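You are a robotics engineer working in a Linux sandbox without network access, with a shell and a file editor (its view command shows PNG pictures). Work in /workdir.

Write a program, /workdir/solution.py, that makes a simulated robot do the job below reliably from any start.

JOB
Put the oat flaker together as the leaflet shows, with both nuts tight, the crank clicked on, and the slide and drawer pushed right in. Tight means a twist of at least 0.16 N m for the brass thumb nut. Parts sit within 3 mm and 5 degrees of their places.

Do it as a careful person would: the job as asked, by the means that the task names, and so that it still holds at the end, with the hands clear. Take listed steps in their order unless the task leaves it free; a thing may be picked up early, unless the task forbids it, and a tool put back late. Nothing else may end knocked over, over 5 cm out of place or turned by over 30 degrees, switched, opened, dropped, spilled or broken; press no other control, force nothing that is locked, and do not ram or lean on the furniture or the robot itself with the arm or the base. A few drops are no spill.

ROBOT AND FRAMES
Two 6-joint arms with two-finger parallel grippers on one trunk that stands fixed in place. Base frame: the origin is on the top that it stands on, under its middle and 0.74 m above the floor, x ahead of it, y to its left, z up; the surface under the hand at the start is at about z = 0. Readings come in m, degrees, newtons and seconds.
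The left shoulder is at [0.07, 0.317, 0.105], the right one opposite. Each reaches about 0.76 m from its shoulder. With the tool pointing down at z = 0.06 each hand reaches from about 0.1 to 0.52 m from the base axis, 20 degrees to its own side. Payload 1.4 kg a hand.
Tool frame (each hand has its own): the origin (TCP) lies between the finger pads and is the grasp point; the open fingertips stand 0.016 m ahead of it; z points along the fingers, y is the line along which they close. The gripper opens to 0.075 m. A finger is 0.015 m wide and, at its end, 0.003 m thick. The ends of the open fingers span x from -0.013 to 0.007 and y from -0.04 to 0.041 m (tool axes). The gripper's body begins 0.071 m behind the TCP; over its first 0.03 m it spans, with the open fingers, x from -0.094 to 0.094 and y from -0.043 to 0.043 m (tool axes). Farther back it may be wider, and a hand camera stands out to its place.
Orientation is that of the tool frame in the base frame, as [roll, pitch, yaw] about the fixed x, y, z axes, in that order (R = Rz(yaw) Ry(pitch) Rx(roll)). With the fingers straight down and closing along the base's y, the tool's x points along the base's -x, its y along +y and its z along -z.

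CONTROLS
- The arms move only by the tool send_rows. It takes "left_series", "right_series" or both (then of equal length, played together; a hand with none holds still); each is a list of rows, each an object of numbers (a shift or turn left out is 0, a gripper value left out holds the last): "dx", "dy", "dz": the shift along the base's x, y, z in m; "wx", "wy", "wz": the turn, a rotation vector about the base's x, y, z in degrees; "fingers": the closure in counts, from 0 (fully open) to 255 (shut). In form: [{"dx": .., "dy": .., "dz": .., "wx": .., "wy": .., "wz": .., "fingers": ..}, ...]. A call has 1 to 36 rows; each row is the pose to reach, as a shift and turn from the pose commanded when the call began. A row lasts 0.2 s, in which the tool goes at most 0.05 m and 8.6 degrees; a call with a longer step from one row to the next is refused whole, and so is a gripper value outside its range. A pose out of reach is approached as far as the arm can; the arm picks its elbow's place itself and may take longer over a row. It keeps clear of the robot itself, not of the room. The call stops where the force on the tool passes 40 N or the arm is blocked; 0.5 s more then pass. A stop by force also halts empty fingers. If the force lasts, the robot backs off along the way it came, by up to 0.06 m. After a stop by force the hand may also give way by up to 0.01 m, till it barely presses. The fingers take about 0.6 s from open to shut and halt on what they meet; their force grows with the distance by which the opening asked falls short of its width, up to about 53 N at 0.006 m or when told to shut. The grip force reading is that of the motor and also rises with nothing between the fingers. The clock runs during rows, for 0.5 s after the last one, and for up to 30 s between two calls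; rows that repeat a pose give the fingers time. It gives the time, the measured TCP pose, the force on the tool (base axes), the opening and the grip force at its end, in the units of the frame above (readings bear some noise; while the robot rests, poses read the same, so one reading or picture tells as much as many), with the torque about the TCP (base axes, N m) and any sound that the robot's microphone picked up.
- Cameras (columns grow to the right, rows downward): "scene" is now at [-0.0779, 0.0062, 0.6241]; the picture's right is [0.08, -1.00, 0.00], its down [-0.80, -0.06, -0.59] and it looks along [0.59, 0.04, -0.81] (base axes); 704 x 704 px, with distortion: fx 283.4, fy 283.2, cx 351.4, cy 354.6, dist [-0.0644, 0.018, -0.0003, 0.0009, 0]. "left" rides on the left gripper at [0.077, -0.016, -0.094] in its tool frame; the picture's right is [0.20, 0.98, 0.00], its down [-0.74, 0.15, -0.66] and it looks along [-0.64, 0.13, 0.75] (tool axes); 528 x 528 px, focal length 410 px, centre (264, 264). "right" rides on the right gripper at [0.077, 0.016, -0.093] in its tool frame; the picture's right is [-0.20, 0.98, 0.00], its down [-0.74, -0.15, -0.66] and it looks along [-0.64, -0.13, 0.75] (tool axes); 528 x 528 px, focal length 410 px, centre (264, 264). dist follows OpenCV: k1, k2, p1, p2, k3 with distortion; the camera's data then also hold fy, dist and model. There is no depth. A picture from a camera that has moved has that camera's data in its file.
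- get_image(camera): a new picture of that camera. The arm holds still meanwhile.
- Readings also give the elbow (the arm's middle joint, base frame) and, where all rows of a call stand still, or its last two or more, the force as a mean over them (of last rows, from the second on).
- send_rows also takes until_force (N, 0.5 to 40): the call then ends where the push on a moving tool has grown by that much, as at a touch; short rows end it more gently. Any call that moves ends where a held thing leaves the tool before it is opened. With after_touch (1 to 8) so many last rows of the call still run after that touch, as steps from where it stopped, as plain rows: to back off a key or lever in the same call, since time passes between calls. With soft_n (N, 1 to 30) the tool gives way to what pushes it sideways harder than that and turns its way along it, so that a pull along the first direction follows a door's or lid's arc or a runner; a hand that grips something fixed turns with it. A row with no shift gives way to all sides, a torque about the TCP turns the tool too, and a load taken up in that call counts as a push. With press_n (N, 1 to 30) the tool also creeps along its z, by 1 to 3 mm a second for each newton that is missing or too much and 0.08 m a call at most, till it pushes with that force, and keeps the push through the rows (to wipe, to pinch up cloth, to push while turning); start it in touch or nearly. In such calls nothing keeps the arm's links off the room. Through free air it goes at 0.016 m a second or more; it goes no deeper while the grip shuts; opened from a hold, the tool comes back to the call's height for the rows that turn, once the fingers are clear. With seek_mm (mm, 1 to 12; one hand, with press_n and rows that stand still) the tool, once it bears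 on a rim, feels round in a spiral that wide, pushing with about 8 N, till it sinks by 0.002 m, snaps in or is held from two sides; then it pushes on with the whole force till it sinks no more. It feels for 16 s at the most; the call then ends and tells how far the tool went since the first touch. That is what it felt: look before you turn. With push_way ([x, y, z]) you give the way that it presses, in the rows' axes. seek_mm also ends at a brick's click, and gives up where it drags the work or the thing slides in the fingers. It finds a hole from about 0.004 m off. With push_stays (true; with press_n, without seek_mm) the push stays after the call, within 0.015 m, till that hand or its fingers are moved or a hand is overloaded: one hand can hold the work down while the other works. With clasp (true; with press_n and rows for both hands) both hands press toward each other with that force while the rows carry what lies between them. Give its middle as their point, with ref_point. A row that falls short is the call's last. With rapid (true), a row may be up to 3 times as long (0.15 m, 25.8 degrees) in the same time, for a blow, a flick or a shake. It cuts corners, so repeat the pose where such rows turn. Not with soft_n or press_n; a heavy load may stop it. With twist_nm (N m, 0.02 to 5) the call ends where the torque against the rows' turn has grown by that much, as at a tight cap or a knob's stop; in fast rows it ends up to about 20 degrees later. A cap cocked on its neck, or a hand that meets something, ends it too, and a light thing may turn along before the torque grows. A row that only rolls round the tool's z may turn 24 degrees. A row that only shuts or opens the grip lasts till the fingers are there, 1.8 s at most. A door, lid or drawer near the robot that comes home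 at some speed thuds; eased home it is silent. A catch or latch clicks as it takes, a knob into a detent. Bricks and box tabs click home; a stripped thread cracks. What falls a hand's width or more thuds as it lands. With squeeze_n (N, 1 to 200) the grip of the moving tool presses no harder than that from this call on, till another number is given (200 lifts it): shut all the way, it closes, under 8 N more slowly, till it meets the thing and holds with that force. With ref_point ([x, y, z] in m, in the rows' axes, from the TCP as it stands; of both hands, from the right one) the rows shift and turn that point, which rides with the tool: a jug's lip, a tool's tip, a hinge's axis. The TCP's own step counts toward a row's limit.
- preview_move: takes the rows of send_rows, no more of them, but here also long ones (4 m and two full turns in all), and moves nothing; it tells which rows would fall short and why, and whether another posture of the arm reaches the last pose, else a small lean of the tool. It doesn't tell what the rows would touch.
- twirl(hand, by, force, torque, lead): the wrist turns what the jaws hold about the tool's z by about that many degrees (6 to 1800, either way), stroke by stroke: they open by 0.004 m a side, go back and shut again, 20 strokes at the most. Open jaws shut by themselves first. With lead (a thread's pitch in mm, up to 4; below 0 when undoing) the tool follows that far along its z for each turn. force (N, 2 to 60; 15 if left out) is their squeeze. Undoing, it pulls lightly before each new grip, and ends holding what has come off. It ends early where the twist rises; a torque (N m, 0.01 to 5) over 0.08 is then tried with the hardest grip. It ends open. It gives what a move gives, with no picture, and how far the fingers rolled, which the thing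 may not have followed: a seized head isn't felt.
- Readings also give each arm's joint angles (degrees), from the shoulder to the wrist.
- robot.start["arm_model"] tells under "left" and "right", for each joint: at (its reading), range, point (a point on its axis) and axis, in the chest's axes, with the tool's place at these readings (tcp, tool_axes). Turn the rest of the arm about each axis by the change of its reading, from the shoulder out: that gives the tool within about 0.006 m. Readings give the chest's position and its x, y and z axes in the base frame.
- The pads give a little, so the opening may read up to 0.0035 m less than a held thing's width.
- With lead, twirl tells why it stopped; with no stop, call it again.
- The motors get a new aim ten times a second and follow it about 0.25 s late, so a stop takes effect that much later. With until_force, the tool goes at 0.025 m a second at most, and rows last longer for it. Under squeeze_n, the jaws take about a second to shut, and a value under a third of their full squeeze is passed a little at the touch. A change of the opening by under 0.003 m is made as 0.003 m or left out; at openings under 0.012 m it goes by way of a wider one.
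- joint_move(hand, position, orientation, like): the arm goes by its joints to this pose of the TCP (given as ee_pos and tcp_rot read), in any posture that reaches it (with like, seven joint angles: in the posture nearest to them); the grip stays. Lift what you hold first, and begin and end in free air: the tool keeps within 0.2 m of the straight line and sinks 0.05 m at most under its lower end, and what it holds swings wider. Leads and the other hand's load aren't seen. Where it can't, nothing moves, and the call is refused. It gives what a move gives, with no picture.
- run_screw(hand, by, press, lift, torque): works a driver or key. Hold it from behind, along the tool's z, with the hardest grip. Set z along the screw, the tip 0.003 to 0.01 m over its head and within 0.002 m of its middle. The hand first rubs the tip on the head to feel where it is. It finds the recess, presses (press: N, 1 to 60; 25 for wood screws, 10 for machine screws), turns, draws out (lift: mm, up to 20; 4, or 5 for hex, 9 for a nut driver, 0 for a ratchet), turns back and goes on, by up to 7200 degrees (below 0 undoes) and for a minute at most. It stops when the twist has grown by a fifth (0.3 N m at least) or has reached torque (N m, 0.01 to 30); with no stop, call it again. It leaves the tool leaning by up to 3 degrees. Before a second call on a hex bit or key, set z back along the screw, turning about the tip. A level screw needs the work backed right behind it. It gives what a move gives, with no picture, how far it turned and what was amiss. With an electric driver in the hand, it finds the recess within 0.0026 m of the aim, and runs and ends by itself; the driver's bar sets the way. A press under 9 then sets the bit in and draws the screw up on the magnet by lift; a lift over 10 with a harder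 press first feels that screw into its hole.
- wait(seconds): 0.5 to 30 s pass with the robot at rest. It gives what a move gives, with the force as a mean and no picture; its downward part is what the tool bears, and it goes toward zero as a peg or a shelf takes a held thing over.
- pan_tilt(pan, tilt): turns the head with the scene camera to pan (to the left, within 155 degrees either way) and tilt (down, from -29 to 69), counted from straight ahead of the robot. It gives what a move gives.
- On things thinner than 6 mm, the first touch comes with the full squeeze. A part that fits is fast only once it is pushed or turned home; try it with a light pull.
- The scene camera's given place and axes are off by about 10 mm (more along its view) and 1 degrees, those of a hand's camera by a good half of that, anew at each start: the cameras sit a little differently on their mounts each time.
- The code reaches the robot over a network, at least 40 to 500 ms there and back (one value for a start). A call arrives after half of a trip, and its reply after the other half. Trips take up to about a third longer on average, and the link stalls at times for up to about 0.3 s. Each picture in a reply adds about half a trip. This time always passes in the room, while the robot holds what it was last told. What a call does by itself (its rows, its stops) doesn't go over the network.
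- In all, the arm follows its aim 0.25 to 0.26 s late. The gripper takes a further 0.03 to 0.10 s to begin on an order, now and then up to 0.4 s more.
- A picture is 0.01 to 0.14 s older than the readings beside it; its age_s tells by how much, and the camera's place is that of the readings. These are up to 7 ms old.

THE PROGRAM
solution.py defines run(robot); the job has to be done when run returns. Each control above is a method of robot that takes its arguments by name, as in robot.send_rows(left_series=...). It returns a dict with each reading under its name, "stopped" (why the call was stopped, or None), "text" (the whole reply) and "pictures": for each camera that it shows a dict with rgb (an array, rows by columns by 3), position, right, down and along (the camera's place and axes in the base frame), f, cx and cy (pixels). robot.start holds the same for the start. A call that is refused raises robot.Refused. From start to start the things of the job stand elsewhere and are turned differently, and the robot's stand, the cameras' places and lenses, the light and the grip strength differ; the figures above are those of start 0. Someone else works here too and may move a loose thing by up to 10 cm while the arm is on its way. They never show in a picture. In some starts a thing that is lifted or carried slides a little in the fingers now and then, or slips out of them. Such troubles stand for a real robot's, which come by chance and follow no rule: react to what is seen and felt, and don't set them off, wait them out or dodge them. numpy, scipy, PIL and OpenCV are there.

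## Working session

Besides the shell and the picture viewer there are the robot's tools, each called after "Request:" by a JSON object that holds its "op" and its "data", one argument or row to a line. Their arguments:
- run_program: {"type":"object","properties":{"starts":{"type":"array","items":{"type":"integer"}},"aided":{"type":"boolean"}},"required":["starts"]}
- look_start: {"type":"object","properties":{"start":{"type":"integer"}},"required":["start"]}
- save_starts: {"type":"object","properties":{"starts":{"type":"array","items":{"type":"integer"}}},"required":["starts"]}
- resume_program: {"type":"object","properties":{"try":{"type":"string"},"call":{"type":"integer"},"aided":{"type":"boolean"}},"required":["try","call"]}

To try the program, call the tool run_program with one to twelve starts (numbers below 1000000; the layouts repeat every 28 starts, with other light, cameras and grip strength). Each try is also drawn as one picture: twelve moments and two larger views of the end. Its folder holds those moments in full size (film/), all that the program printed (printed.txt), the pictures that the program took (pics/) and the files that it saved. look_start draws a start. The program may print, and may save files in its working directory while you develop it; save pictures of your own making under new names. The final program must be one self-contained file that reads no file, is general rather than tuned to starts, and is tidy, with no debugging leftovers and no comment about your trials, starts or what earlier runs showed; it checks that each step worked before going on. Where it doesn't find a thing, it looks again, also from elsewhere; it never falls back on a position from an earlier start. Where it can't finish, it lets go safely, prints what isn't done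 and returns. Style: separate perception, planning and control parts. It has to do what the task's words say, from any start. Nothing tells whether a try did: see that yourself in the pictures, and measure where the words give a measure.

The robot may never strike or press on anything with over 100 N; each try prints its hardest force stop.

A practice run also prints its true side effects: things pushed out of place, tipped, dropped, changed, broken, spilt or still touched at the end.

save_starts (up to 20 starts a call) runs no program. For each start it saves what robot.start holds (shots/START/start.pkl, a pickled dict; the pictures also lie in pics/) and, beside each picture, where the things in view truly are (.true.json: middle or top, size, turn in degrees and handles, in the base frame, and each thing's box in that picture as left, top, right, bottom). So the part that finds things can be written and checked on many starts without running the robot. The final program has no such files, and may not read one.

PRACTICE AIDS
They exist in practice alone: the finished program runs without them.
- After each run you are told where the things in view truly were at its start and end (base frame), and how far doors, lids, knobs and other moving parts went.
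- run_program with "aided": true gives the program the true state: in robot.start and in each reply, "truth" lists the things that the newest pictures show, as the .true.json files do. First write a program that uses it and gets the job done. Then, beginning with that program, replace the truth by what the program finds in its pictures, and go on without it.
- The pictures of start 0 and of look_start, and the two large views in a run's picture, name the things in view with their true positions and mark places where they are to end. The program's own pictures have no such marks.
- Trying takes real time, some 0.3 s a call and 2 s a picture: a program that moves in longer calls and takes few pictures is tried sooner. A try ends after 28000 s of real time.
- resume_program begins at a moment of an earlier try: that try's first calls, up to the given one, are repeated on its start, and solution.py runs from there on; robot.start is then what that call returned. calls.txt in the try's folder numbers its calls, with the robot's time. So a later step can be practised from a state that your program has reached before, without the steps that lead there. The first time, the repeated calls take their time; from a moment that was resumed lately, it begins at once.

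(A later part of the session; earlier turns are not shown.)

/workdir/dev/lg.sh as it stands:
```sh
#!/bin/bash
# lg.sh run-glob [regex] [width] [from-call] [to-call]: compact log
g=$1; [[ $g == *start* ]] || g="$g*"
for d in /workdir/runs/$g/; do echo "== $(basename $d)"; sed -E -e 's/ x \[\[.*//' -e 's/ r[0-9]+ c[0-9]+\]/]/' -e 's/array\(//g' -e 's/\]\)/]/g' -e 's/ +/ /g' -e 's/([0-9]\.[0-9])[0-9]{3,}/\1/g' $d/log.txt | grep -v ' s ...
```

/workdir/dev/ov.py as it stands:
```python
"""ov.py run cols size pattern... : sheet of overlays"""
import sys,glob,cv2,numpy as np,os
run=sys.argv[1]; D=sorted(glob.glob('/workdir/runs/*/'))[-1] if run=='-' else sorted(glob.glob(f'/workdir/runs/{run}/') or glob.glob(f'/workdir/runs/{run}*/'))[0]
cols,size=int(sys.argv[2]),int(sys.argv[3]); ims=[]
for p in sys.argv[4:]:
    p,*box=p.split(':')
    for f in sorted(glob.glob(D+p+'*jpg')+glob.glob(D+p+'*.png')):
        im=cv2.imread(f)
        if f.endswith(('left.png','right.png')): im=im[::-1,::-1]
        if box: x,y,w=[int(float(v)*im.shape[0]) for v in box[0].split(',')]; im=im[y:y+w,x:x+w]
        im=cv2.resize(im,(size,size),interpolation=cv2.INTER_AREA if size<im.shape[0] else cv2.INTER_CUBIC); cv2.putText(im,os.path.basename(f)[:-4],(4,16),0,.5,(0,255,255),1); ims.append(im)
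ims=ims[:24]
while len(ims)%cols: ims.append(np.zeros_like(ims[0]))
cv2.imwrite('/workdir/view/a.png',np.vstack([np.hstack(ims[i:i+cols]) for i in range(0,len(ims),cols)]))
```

```bash
cd /workdir; dev/lg.sh 047_start42 '' 190 255 345; ls runs/047_start42 | grep -E '^o0(2[5-9]|3[0-4])'
```

```text
== 047_start42
[256 352s] fit before grasp short roller 0.70/143
[258 356s] closed 29.3 30.0 [-0.19 -1.03 1.09 0.29 -0.06 -0.02] [-0.6 -0.1 1.9]
[260 357s] fit sight short roller 0.73/139
[264 361s] fit sight short roller 0.72/135 frame 0.79/242
[266 363s] fit sight short roller 0.76/132 frame 0.79/260
[266 363s] hover [ 0.21 -0.54 3.1 -0.01 -0.01 0.1 ]
[267 365s] entered 0 short -1.9 [-0.15 0.07 -1.89 0.39 0.21 -0.11] [ 1.4 -2. -0.6]
[268 366s] sunk 1.5 short 1.5 [-0.27 0.19 1.52 -0.17 -0.4 -0.17] [ 2.5 -3.2 0.4]
[269 368s] sunk 3 short 1.2 [ 0.94 1.54 1.25 -0.21 -0.8 0.19] [ 0. 0.5 -2. ]
[270 370s] sunk 3 short 1.2 [ 1.16 0.88 1.21 -0.31 -0.7 0.23] [-2.6 3.8 -3.7]
[271 372s] sunk 4 short 1.2 [ 0.83 0.88 1.18 -0.39 -0.42 0.33] [-3.6 4.8 -4.6]
[275 375s] fit inspect short roller 0.78/84 frame 0.83/315
[275 375s] error short roller [-0.34 0.26 2.13 0.15 0.03 0.37]
[275 375s] CHECKPOINT short roller
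[279 379s] fit locate long roller long roller 0.74/251
[279 379s] moves long roller [399.05 224.57 24. ] [('left', 702, [ 0.9 , -0.35, -0.24], [331.51, -2.36])]
[282 382s] fit before grasp long roller 0.77/191
[284 385s] closed 29.3 30.0 [-1.18 -0.46 0.27 0.16 -0.06 0.22] [-0.6 -0.3 1.8]
[286 386s] fit sight long roller 0.72/177
[289 390s] fit sight long roller 0.72/177 frame 0.72/178
[291 392s] fit sight long roller 0.71/161 frame 0.75/185
[291 392s] hover [-2.14 -2.08 3.58 -1.08 -0.39 -0.11]
[292 394s] entered 0 short 6.3 [ 1.15 -0.12 6.28 -0.92 -0.56 0.3 ] [-0.3 0.3 0.1]
[295 396s] fit sight long roller 0.72/159 frame 0.70/189
[295 396s] hover [-0.86 -1.28 1.84 -0.08 -0.06 0.25]
[296 398s] entered 1 short 5.2 [ 1.31 0.58 5.25 -0.74 -0.42 0.27] [0.1 0.3 0.2]
[303 406s] fit sight long roller 0.68/352 frame 0.76/567
[303 406s] hover [-2.82 0.43 3.68 -0.97 -0.59 -0.21]
[304 408s] entered 2 short 2.2 [ 0.09 2.25 2.25 0.17 -0.35 0.58] [-0.9 0.4 -0.8]
[305 409s] sunk 1.5 short 1.3 [ 0.97 2.37 1.27 -0.15 -0.34 0.65] [-1.5 -0.4 -0.3]
[306 411s] sunk 3 short 1.4 [ 1.35 2.19 1.39 -0.12 -0.56 0.84] [ 1. 2.7 -2.3]
[307 414s] sunk 3 short 1.6 [ 0.94 2.33 1.58 -0.37 -0.37 0.52] [ 0.4 3.1 -2.2]
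[308 416s] sunk 4 short 1.3 [ 1.35 2.27 1.33 -0.19 -0.74 0.66] [-2.2 4.3 -1.7]
[309 418s] sunk 4 short 1.4 [ 1.14 2.3 1.37 -0.14 -0.34 0.32] [-0.6 4.9 -1.5]
[310 420s] sunk 4 short 1.3 [ 1.13 2.51 1.34 -0.17 -0.12 0.39] [-1.2 6. -2.1]
[316 426s] fit inspect long roller 0.46/297 frame 0.77/624
[316 426s] error long roller [ 0.19 -0.37 12.24 -0.37 0.17 0.41]
[318 431s] call send_rows {} stopped: stopped in row 12 (left hand): the force on the tool passed its limit at 51 N (the readings are from after the stop); the commanded pose is now the meas
[324 439s] fit inspect long roller 0.39/234 frame 0.85/632
[329 449s] fit inspect long roller 0.43/177 frame 0.86/474
[329 449s] TROUBLE long roller the long roller sits badly
[334 460s] fit inspect long roller 0.40/213 frame 0.84/594
[339 471s] fit inspect long roller 0.41/195 frame 0.87/440
[339 471s] TROUBLE long roller the long roller is not in its place
[340 471s] preview 31 left (row 25: joint 4 at its end (1 is at the shoulder); short by 0.034 m and 290.0 degrees; another post
[341 471s] preview 31 left (row 25: joint 4 at its end (1 is at the shoulder); short by 0.034 m and 290.0 degrees; another post
[342 471s] preview 31 left (row 25: joint 4 at its end (1 is at the shoulder); short by 0.034 m and 290.0 degrees; another post
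[342 471s] TROUBLE long roller the left arm has no way there
[343 471s] preview 31 left (row 25: joint 4 at its end (1 is at the shoulder); short by 0.034 m and 290.0 degrees; another post
[344 471s] preview 31 left (row 25: joint 4 at its end (1 is at the shoulder); short by 0.034 m and 290.0 degrees; another post
[345 471s] preview 31 left (row 25: joint 4 at its end (1 is at the shoulder); short by 0.034 m and 290.0 degrees; another post
[345 471s] TROUBLE long roller the left arm has no way there
o0250_locate_full_roller_rest.jpg
o0253_locate_short_roller.jpg
o0256_before_grasp.jpg
o0260_sight.jpg
o0264_sight.jpg
o0266_sight.jpg
o0275_inspect.jpg
o0279_locate_long_roller.jpg
o0282_before_grasp.jpg
o0286_sight.jpg
o0289_sight.jpg
o0291_sight.jpg
o0295_sight.jpg
o0303_sight.jpg
o0303_sight_b.jpg
o0316_inspect.jpg
o0316_inspect_b.jpg
o0324_inspect.jpg
o0329_inspect.jpg
o0334_inspect.jpg
o0339_inspect.jpg
```

```bash
cd /workdir; sed -n 1,144p src/c_parts.py | cut -c1-150
```

```text
# =====================================================================================
# The things, in millimetres.  Each is drawn as it sits in the flaker: x to the back, y to the left.
# =====================================================================================

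BOTH = (1, -1)
CHEEK_TOP, STUD_TOP, STUD_Y, SLOT_X, GROOVE_X = 130.5, 157.6, 51.3, 15.55, 38.15
SLOT_FLOOR, GROOVE_FLOOR, BASE_TOP, CHEEK_IN, CHEEK_OUT, CHEEK_END = 107.9, 78.8, 17.8, 39.35, 63.15, 50.0
HOPPER_TOP, HOPPER_FRONT, MOUTH = 106.2, 42.0, (20.1, 25.0)


def circle(axis, middle, radius, level):
    corners = ring(axis, middle, radius, level)
    return np.vstack([corners, corners[:1]])


def knob(axis, middle, radius, start, end):
    edge = np.sign(end - start)
    return lathed(axis, middle, [(start, radius - 3), (start + edge, radius - 1), (start + 3 * edge, radius),
                                 (end - 3 * edge, radius), (end - edge, radius - 1), (end, radius - 3)], 0.3, 20)


def frame_shape():
    solids = [block((-75.3, 59.6), (-75.3, 75.3), (1.5, BASE_TOP)),
              block((41.8, CHEEK_END), (-CHEEK_IN, CHEEK_IN), (BASE_TOP, 76.1)), block((-3, 23), (-101, 101), (0, 7), 0)]
    for side in BOTH:
        ys, upper = (CHEEK_IN * side, CHEEK_OUT * side), (GROOVE_FLOOR, CHEEK_TOP)
        solids += [block((-CHEEK_END, CHEEK_END), ys, (BASE_TOP, GROOVE_FLOOR)),
                   block((-24.1, 24.1), ys, (GROOVE_FLOOR, SLOT_FLOOR)), block((-7, 7), ys, (SLOT_FLOOR, CHEEK_TOP)),
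                   rod(2, (0, side * STUD_Y), 2.8, (CHEEK_TOP, STUD_TOP), 0.7, 18)]
        for end in BOTH:
            solids += [block((24.1 * end, 35.8 * end), ys, upper), block((40.5 * end, CHEEK_END * end), ys, upper),
                       block((35.8 * end, 40.5 * end), (44.3 * side, CHEEK_OUT * side), upper)]
    return Shape(solids, spacing=0.0025)


def bush_shape():
    solids = [block((-4.7, 4.7), (-15.4, 15.4), (0.3, 5.6), 0.6)]
    for side in BOTH:
        solids.append(block((4.7 * side, 8 * side), (-15.4, 15.4), (0.3, 21.4)))
        solids += [block((8 * side, 10.85 * side), (13 * end, 15.4 * end), (0.3, 21.4)) for end in BOTH]
    return Shape(solids, spacing=0.001)


def roller_shape(right_end, *collar):
    drum = lathed(1, (0, 0), [(-34, 14), (-33, 15), (33, 15), (34, 14)], 0.6)
    return Shape([drum, rod(1, (0, 0), 4, (-right_end, 80), sides=18), *collar], spacing=0.0015)


def clamp_shape():
    feet = [block((end * SLOT_X - 3.3, end * SLOT_X + 3.3), (-8.1, 8.1), (-7.5, 0)) for end in BOTH]
    return Shape([block((-31, 31), (-12, 12), (0, 17)), *feet], [circle(2, (0, 0), 3.5, 17)], 0.001)


def crank_shape():
    grip = lathed(1, (0, -75), [(-20, 7.5), (-23, 9.6), (-72, 9.6), (-75, 7.5)], 0.7, 20)
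    arm = Solid(np.vstack([ring(1, (0, z), 6.7, y, 16) for z in (0, -75) for y in (-19.7, -13.7)]))
    return Shape([rod(1, (0, 0), 10, (-19.7, 0)), arm, grip], spacing=0.0012)


def hopper_shape():
    solids = [block((31.8 * end, 35.2 * end), (-36, 36), (-6, 0), 0.5) for end in BOTH]
    sections = ((HOPPER_FRONT, 37.8, 40), (31.9, 20.8, 40), (60.2, 60.2, 92.7), (54.3, 54.3, 92.7))
    for side in BOTH:
        wall = (54.3 * side, 60.2 * side)
        solids += [block(wall, (-60.2, 60.2), (92.7, HOPPER_TOP)), block((-54.3, 54.3), wall, (92.7, HOPPER_TOP)),
                   block((31.9 * side, HOPPER_FRONT * side), (-37.8, 37.8), (0, 40)),
                   block((-31.9, 31.9), (20.8 * side, 37.8 * side), (0, 40)),
                   Solid([(x * side, y * end, z) for x, y, z in sections for end in BOTH]),
                   Solid([(x * end, y * side, z) for x, y, z in sections for end in BOTH])]
    slot = [(-HOPPER_FRONT, 26.4 * side, MOUTH[level]) for side, level in ((1, 0), (-1, 0), (-1, 1), (1, 1), (1, 0))]
    return Shape(solids, [slot])


def slide_shape():
    return Shape([block((0, 78.2), (-25.5, 25.5), (0, 3.4)), block((-15.5, 0), (-14.45, 14.45), (0, 17.2))], spacing=0.0012)


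def drawer_shape():
    solids = [block((0, 90.2), (-38.2, 38.2), (0, 3.5)), block((-7.85, 0), (-45.9, 45.9), (0, 56.5))]
    solids += [block((0, 90.2), (38.2 * side, 33.5 * side), (3.5, 51.2)) for side in BOTH]
    solids += [block(xs, (-33.5, 33.5), (3.5, 51.2)) for xs in ((0, 3.7), (85.5, 90.2))]
    return Shape(solids + [rod(0, (0, 29.8), 5.5, (-7.85, -18.7), 0.5, 18), knob(0, (0, 29.8), 11, -18.7, -30.1)])


def lid_shape():
    return Shape([block((-61.2, 61.2), (-61.2, 61.2), (0, 7.8)), block((-53.2, 53.2), (-53.2, 53.2), (-6, 0), 0.3),
                  rod(2, (0, 0), 6.1, (7.8, 25.5), 0.5, 18), knob(2, (0, 0), 12.9, 25.5, 32.7)])


def rest_shape():
    bars = [block((-47, 47), (side * 46, side * 58), (0, 24), 0.5) for side in BOTH]
    return Shape(bars + [block((-12, 12), (-46, 46), (0, 4.2), 0.3)])


def leaflet_shape():
    board = [(x + thickness, y, z) for x, z in ((0, 0), (137, 264)) for y in (-211, 211) for thickness in (0, 2)]
    return Shape([Solid(board), block((2, 190), (-211, 211), (0, 3), 0)], spacing=0.006)


FRAME, BUSH, CLAMP, CRANK = frame_shape(), bush_shape(), clamp_shape(), crank_shape()
HOPPER, SLIDE, DRAWER, LID, REST = hopper_shape(), slide_shape(), drawer_shape(), lid_shape(), rest_shape()
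SHORT_ROLLER = roller_shape(80)
LONG_ROLLER = roller_shape(92, rod(1, (0, 0), 8, (-80, -72), 1.5))
LEAFLET, BOWL = leaflet_shape(), Shape([lathed(2, (0, 0), [(0, 35), (35, 72), (74, 95)])], spacing=0.004)
GUARD = Shape([block((-1.9, 1.9), (-43.5, 43.5), (0, 60))], spacing=0.0015, clear=True)
GUARD_BLOCK = Shape([block((-38, 38), (-30, 30), (0, 17.7))])
NUT = Shape([rod(2, (0, 0), 11.9, (0, 16))], [circle(2, (0, 0), 4.1, z) for z in (0, 16)], 0.001)

FINGER_OUTLINE = np.array([(-57.9, 2.86, -43.8), (-16.65, 0.05, 1.85), (-4.2, 0.05, 15.6), (6.1, 0.05, 15.65),
                           (6.85, 2.7, 16), (7, 7.55, -11.6), (7.1, 22.9, -48.8)])


@functools.lru_cache(maxsize=None)
def hand_shape(opening_mm):
    """The fingers and the gripper's body in the tool frame; they only hide other things."""
    knee = [(-28, 1, -11.6), (-28, 7.5, -11.6), (7, 0.5, -11.6), FINGER_OUTLINE[5]]
    blade = [*FINGER_OUTLINE[1:5], (-4.2, 2.7, 15.6), *knee]
    root = [(7.2, 30, -68), (7.2, 2.5, -68), (-85, 3, -68), (-85, 26, -68), *knee]
    solids = [Solid((np.array(points) + [0, opening_mm / 2, 0]) * [1, side, 1], 0)
              for points in (blade, root) for side in BOTH]
    return Shape(solids + [block((-97, 8), (-48, 48), (-92, -66), 0), rod(2, (-44, 0), 32, (-92, -180), 0, 8)])


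def outline_shape(opening_mm):
    """The outline of the fingers as the hand's own camera sees it."""
    lines = [(FINGER_OUTLINE + [0, opening_mm / 2, 0]) * [1, side, 1] for side in BOTH]
    return Shape([block((-94, 8), (-48, 48), (-110, -100), 0)], lines, 0.001)


FINGER_SECTIONS = [(14.2, -5.4, 3), (11, -8.4, 3.3), (7, -12, 4), (2, -16.5, 5), (-4, -22, 6), (-12, -29, 8),
                   (-22, -38, 12), (-34, -49, 17), (-48, -62, 23), (-60, -97, 25)]
BODY_SPHERES = [(x, y, -82, 20) for x in (-80, -45, -10) for y in (-26, 0, 26)] + [
    (-44, 0, -112, 34), (-44, 0, -150, 38), (10, 0, -112, 14), (35, 0, -110, 14), (60, 0, -108, 14)]


@functools.lru_cache(maxsize=None)
def hand_spheres(opening_mm, camera_y_mm):
    """Rows of x, y, z, radius that cover the hand, in the tool frame."""
    rows = BODY_SPHERES + [(87, camera_y_mm, -105, 20)]
    for z, far, thickness in FINGER_SECTIONS:
        radius = thickness / 2
        for x in np.linspace(far + radius, 7 - radius, int((7 - far - thickness) / max(4, 1.6 * radius)) + 2):
            rows += [(x, side * (opening_mm / 2 + radius), z, radius) for side in BOTH]
    return np.array(rows) * MM
```

```bash
cd /workdir; python3 dev/ov.py 047_start42 3 520 o0303_sight o0316 o0324 o0329; cat runs/047_start42/calls.txt | sed -n 300,320p | cut -c1-200
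```

```text
300 404.6 s get_image
301 405.7 s send_rows
302 405.8 s get_image
303 406.0 s get_image
304 408.2 s send_rows
305 409.4 s send_rows
306 411.4 s send_rows
307 413.5 s send_rows
308 415.5 s send_rows
309 417.9 s send_rows
310 420.4 s send_rows
311 422.8 s send_rows
312 423.7 s send_rows
313 425.0 s send_rows
314 426.1 s send_rows
315 426.2 s get_image
316 426.4 s get_image
317 427.8 s preview_move
318 430.8 s send_rows
319 431.1 s preview_move
320 436.7 s send_rows
```

View /workdir/view/a.png

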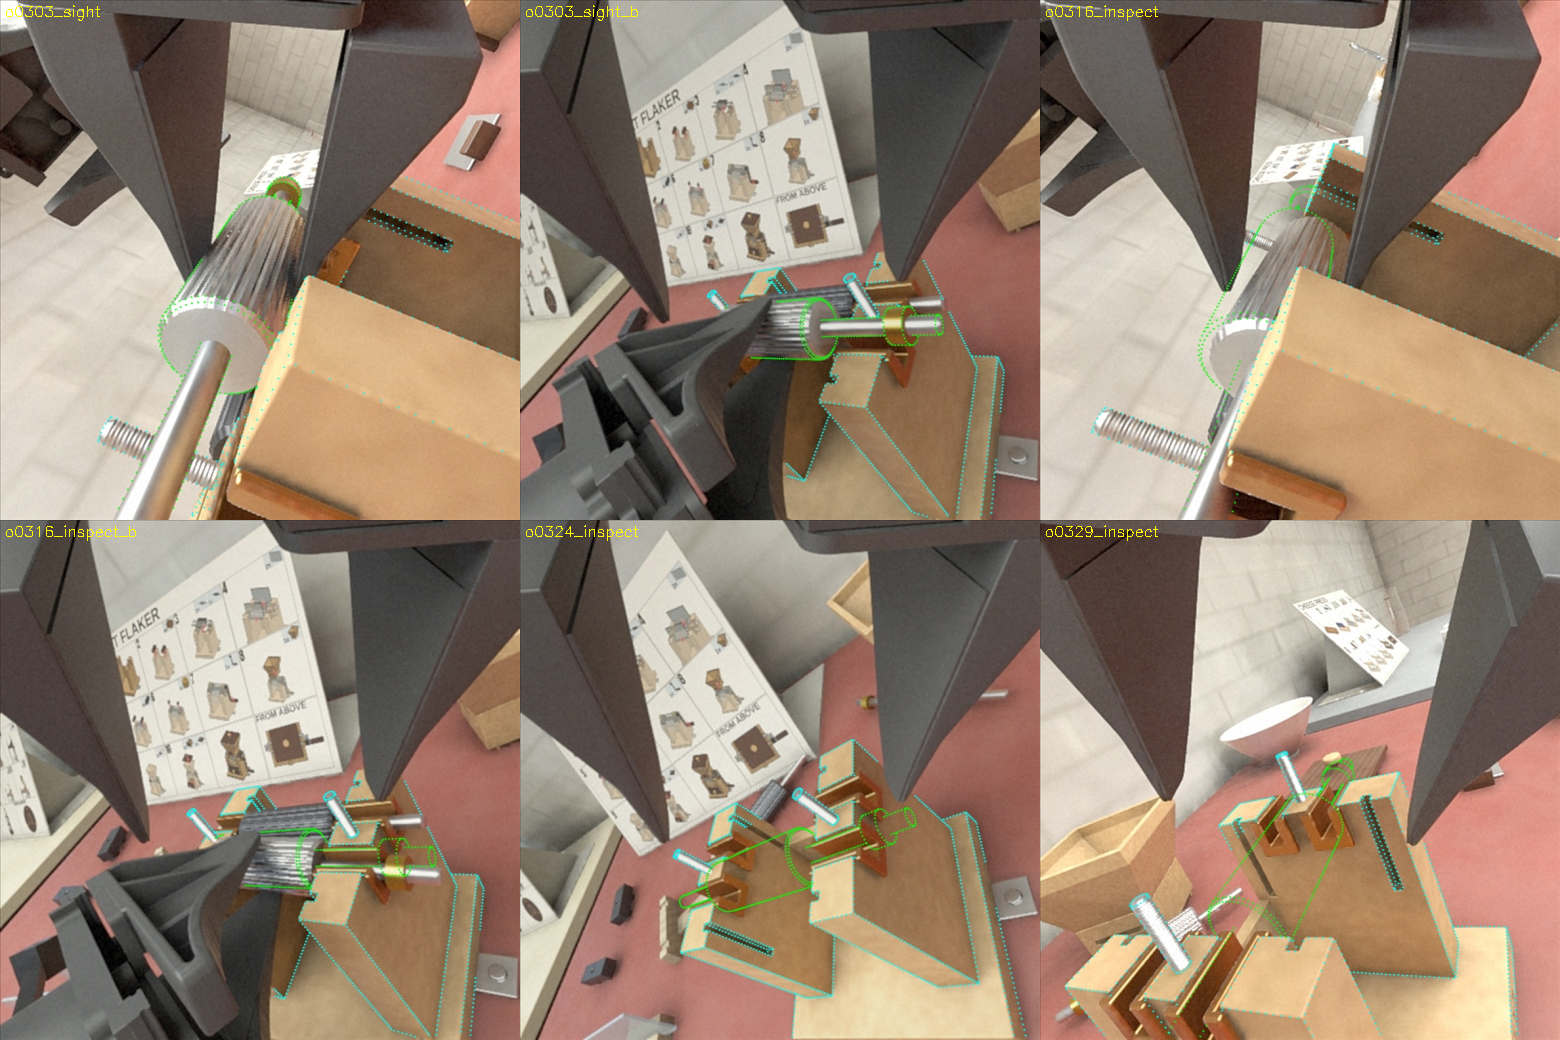

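```bash
cd /workdir; cat dev/hov.py; for r in 41 42 43 44 45 46 47 66; do awk '/CHECKPOINT front right bush/{f=1} /CHECKPOINT long roller/{f=0} f' runs/047_start$r/log.txt | grep -E 'moves|hover|sag|entered' | sed -E -e 's/ r[0-9]+ c[0-9]+\]/]/' -e 's/array\(//g' -e 's/ +/ /g' | cut -c1-130 | head -12; echo; done | head -70
```

```text
import sys,glob,re,collections,numpy as np
np.set_printoptions(precision=2,suppress=True,linewidth=170)
num=lambda s:[float(x) for x in s.split()]
for run in sys.argv[1:]:
    D=collections.defaultdict(list)
    for f in sorted(glob.glob(f'/workdir/runs/{run}*/log.txt')):
        for l in open(f):
            m=re.search(r'\] moves ([a-z ]+) \[.*?\(\'(\w+)',l)
            if m: part=m.group(1).split()[-1]; side=m.group(2)[0]
            m=re.search(r'hover \[([^\]]*)',l)
            if m: h=num(m.group(1))[:3]
            m=re.search(r'sag \[([^\]]*)',l)
            if m: j=num(m.group(1))
            m=re.search(r'entered (\d+)',l)
            if m: D[part,'first' if m.group(1)=='0' else 'later'].append(h+j)
    for k,v in sorted(D.items()):
        v=np.array(v)
        if len(v)>2: print(run,k,len(v),v.mean(0)[:3].round(1),v.std(0)[:3].round(1),'joints',v.mean(0)[3:],v.std(0)[3:])
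[363 449s] moves short roller [494.45 160.27 24.01] [('left', 12, [ 0.24, -0.35, -0.91]), [ 355.75, -104.52]))]
[375 465s] hover [ 1.12 1.17 -6.47 0.59 0.29 0.3 ]
[375 465s] sag [ 0.11 0.8 -0.14 0.23 -0.09 -0.02] [-0.01 0.35 0.23 0.42 0.14 -0.06]
[376 468s] entered 0 short -3.5 [ 0.43 -0.27 -3.49 0.14 0.32 -0.08] [ 4.4 -5.5 0.6]
[391 493s] moves long roller [428.24 153.79 23.99] [('left', 14, [ 0.71, -0.02, -0.71]), [ 324.65, -103.87]))]
[403 509s] hover [ 1.06 1.82 -5.06 0.38 0.04 0.36]
[403 509s] sag [-0.01 0.16 0.73 -0.42 -0.01 -0.21] [-0.01 0.33 0.21 0.21 0.7 -0.15]
[404 511s] entered 0 short 2.6 [-0.63 0.77 2.58 0.46 -0.61 -0.1 ] [ 0.1 -2.9 -2.1]

[253 349s] moves short roller [451.32 261.07 24.01] [('left', 12, [ 0.24, -0.34, -0.91]), [362.61, -2.69]))]
[266 363s] hover [ 0.21 -0.54 3.1 -0.01 -0.01 0.1 ]
[266 363s] sag [-0.28 0.08 -0.81 0.6 -0.09 -0.19] [-0. 0.29 0.23 0.43 0.12 -0.07]
[267 365s] entered 0 short -1.9 [-0.15 0.07 -1.89 0.39 0.21 -0.11] [ 1.4 -2. -0.6]
[279 379s] moves long roller [399.05 224.57 24. ] [('left', 702, [ 0.9 , -0.35, -0.24]), [331.51, -2.36]))]
[291 392s] hover [-2.14 -2.08 3.58 -1.08 -0.39 -0.11]
[291 392s] sag [-0.42 -0.11 -0.33 -0.1 -0.24 -0.24] [-0. 0.26 0.25 0.88 0.34 -0.21]
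[292 394s] entered 0 short 6.3 [ 1.15 -0.12 6.28 -0.92 -0.56 0.3 ] [-0.3 0.3 0.1]
[295 396s] hover [-0.86 -1.28 1.84 -0.08 -0.06 0.25]
[295 396s] sag [-0.45 0.11 -0.41 0.09 -0.51 -0.24] [-0. 0.26 0.25 0.87 0.34 -0.21]
[296 398s] entered 1 short 5.2 [ 1.31 0.58 5.25 -0.74 -0.42 0.27] [0.1 0.3 0.2]
[303 406s] hover [-2.82 0.43 3.68 -0.97 -0.59 -0.21]

[312 518s] moves short roller [503.26 136.19 23.99] [('left', 12, [ 0.24, -0.34, -0.91]), [356.66, 0.21]))]
[325 532s] hover [-0.95 1.51 -2.18 0.41 0.18 0.06]
[325 532s] sag [ 0.14 -0.18 0.73 -0.27 -0.04 0.09] [-0.01 0.29 0.23 0.44 0.11 -0.06]
[326 534s] entered 0 short -1.3 [ 0.73 -0.24 -1.3 0.08 0.35 0.17] [ 2.8 -1.8 -1.5]
[341 557s] moves long roller [440.17 132.39 23.99] [('left', 12, [ 0.91, -0.34, -0.25]), [325.56, 0.28]))]
[353 571s] hover [ 0.46 1.95 2.01 -0.36 -0.14 0.02]
[353 571s] sag [ 0.23 -0.47 0.41 -0.38 0.23 0.23] [-0.01 0.25 0.25 0.84 0.36 -0.21]
[354 573s] entered 0 short 3.3 [ 0.35 0.84 3.26 -0.61 -0.38 0.1 ] [-0.4 -1.5 -0.5]

[357 459s] moves short roller [479.87 194.81 24. ] [('left', 12, [ 0.25, -0.34, -0.91]), [352.95, 5.21]))]
[369 474s] hover [ 0.74 -1.31 -1.8 0.9 0.29 0.43]
[369 474s] sag [-0.1 1.1 -1.19 1.01 -0.48 -0.26] [-0. 0.29 0.23 0.42 0.13 -0.07]
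[370 476s] entered 0 short -3.8 [ 0.08 0.41 -3.78 0.61 0.33 0.05] [ 2.4 -2.9 -1.2]
[380 487s] moves long roller [418.87 174. 24. ] [('left', 14, [ 0.71, 0.01, -0.71]), [321.85, 4.75]))]
[392 501s] hover [-2.26 -2.34 1.22 -0.31 0.06 -0.09]
[392 501s] sag [-0.44 0.05 -0.46 0.46 0.08 -0.42] [-0. 0.26 0.21 0.21 0.69 -0.15]
[393 503s] entered 0 short 5.5 [ 0.8 -0.97 5.54 -0.89 -0.73 -0.1 ] [-0.9 -1. 0. ]
[396 506s] hover [-0.96 -1.37 -0.01 -0.25 -0.04 0.38]
[396 506s] sag [-0.48 0.3 -0.54 0.46 -0.14 -0.8 ] [-0. 0.26 0.21 0.21 0.69 -0.15]
[397 509s] entered 1 short 5.2 [ 1.32 -0.71 5.22 -0.73 -0.64 0.03] [-0.1 -0.2 0. ]
[400 513s] hover [-1.46 -0.86 1.13 0.04 0.04 0.11]

[265 420s] moves short roller [475.49 202. 24. ] [('left', 12, [ 0.25, -0.34, -0.91]), [368.32, 6.2 ]))]
[277 437s] hover [ 0.13 0.39 -1.91 0.15 0.42 -0.05]
[277 437s] sag [ 0.26 0.18 0.07 -0.01 0.36 0.07] [-0. 0.29 0.23 0.44 0.11 -0.06]
[278 440s] entered 0 short -2.8 [-1.57 0.42 -2.83 0.46 0.33 0.13] [ 2.2 -1.1 -1.4]
[293 465s] moves long roller [427.44 161.23 23.99] [('left', 12, [ 0.92, -0.32, -0.24]), [337.23, 5.43]))]
[305 482s] hover [ 0.74 -0.18 1.76 -0.36 -0.25 0.29]
[305 482s] sag [ 0.17 -0.06 -0.13 -0.33 -0.12 -0.1 ] [-0. 0.26 0.25 0.86 0.34 -0.2 ]
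[306 484s] entered 0 short 4.7 [ 0.01 0.5 4.75 -0.62 -0.45 0.21] [-0.8 0.1 -0.5]
[309 487s] hover [-0.1 0.56 2.27 -0.48 -0.27 -0.06]
[309 487s] sag [-0.04 -0.09 0.02 -0.4 -0.14 0.17] [-0. 0.26 0.25 0.86 0.34 -0.2 ]
[310 490s] entered 1 short 0.1 [-0.82 -0.28 0.11 0.08 -0. -0.03] [ 0.7 0.1 -1.4]
[337 546s] moves long roller [335.95 -0.93 131.79] [('left', 40, [ 0.68, -0.63, -0.38]), [337.23, 5.43]))]

[587 638s] moves short roller [511.8 129.29 24. ] [('left', 702, [ 0.46, -0.35, -0.81]), [ 362.35, -108.6 ]))]
[600 652s] hover [-1.32 0.39 -4.02 0.3 0.07 0.19]
[600 652s] sag [-0.04 0.24 0.4 -0.22 -0.12 -0.24] [-0.01 0.35 0.25 0.59 0.33 -0.13]
[601 653s] entered 0 short -1.4 [ 0.7 0.19 -1.38 0.26 0.11 -0.1 ] [ 1.1 -2.6 -1.4]
[616 675s] moves long roller [450.15 128.79 23.99] [('left', 14, [ 0.71, -0.02, -0.71]), [ 331.26, -107.86]))]
[628 688s] hover [-2.38 -3.58 5.3 -0.69 -0.86 0.99]
[628 688s] sag [-0.48 -0.09 -0.51 -0.47 -0.54 -0.51] [-0.01 0.33 0.2 0.16 0.72 -0.17]
[629 690s] entered 0 short 19.0 [ 1.83 -2.39 19.01 -1.8 -1.95 0.35] [ 0.2 -4.7 2.7]
[632 692s] hover [ 0.34 -3.45 4.18 -1.04 -1.02 0.18]
[632 692s] sag [-0.39 0.05 -0.7 -0.41 -0.84 -0.41] [-0.01 0.33 0.2 0.19 0.71 -0.17]
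[633 694s] entered 1 short 18.0 [ 2.79 -1.88 18. -1.71 -2.2 0.27] [-0.2 -2.6 2.4]
[636 697s] hover [-1.28 -3.61 5.42 -0.92 -1.3 0.11]
```

```bash
cd /workdir; dev/lg.sh 047_start46 'hover|entered|sunk|error|TROUBLE|sight' 150 620 670; python3 dev/ov.py 047_start46 3 520 o0628_sight o064*_sight; cp view/a.png view/b.png; ls runs/047_start46/o06[2-6]*
```

```text
== 047_start46
[623 682s] fit sight long roller 0.73/181
[626 686s] fit sight long roller 0.74/181 frame 0.83/198
[628 688s] fit sight long roller 0.78/180 frame 0.78/193
[628 688s] hover [-2.38 -3.58 5.3 -0.69 -0.86 0.99]
[629 690s] entered 0 short 19.0 [ 1.83 -2.39 19.01 -1.8 -1.95 0.35] [ 0.2 -4.7 2.7]
[632 692s] fit sight long roller 0.78/180 frame 0.76/193
[632 692s] hover [ 0.34 -3.45 4.18 -1.04 -1.02 0.18]
[633 694s] entered 1 short 18.0 [ 2.79 -1.88 18. -1.71 -2.2 0.27] [-0.2 -2.6 2.4]
[636 697s] fit sight long roller 0.79/180 frame 0.78/191
[636 697s] hover [-1.28 -3.61 5.42 -0.92 -1.3 0.11]
[637 699s] entered 2 short 19.2 [ 1.71 -2.19 19.24 -1.84 -2.12 0.14] [ 0.1 -4.1 2.7]
[640 702s] fit sight long roller 0.76/181 frame 0.78/190
[640 702s] hover [-0.29 -4.58 5. -1.13 -0.79 -0. ]
[641 704s] entered 3 short 18.8 [ 2.99 -3.34 18.82 -2.53 -2.17 -0.05] [-0.4 -3.3 2.7]
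[644 706s] fit sight long roller 0.79/178 frame 0.78/220
[644 706s] hover [-3.15 -1.3 -2.9 -0. -0.33 0.23]
[645 708s] entered 4 short 0.3 [ 0.78 -0.1 0.35 0.2 -0.33 0.2 ] [-0.3 -2.5 -1.2]
[646 709s] sunk 1.5 short 2.7 [ 1.33 2.55 2.66 0.48 -0.54 0.18] [-1.1 -7.8 3.4]
[647 711s] sunk 3 short 2.8 [ 0.69 1.74 2.76 0.19 -0.65 -0.04] [-1.2 2.7 -2.8]
[648 713s] sunk 3 short 3.0 [ 0.62 1.89 3.01 -0.21 -0.75 0.08] [-2.1 8. -4.9]
[649 715s] sunk 4 short 2.9 [ 0.44 1.71 2.93 -0.1 -0.95 -0.01] [-0.6 6.9 -4.5]
[650 717s] sunk 4 short 2.7 [ 0.34 2.36 2.74 0.09 -0.64 0.21] [-2.3 8.3 -4.9]
[651 720s] sunk 4 short 2.9 [ 1.06 1.71 2.88 -0.01 -0.75 0.1 ] [-2. 6.7 -4.7]
[656 725s] error long roller [-0.57 1.4 2.6 0.95 -0.03 0.65]
[670 746s] TROUBLE back guard the hand cannot get at the guard
runs/047_start46/o0623_sight.jpg
runs/047_start46/o0626_sight.jpg
runs/047_start46/o0628_sight.jpg
runs/047_start46/o0632_sight.jpg
runs/047_start46/o0636_sight.jpg
runs/047_start46/o0640_sight.jpg
runs/047_start46/o0644_sight.jpg
runs/047_start46/o0656_inspect.jpg
runs/047_start46/o0660_locate_full_guard_block.jpg
runs/047_start46/o0663_locate_guard.jpg
runs/047_start46/o0668_before_grasp.jpg
```

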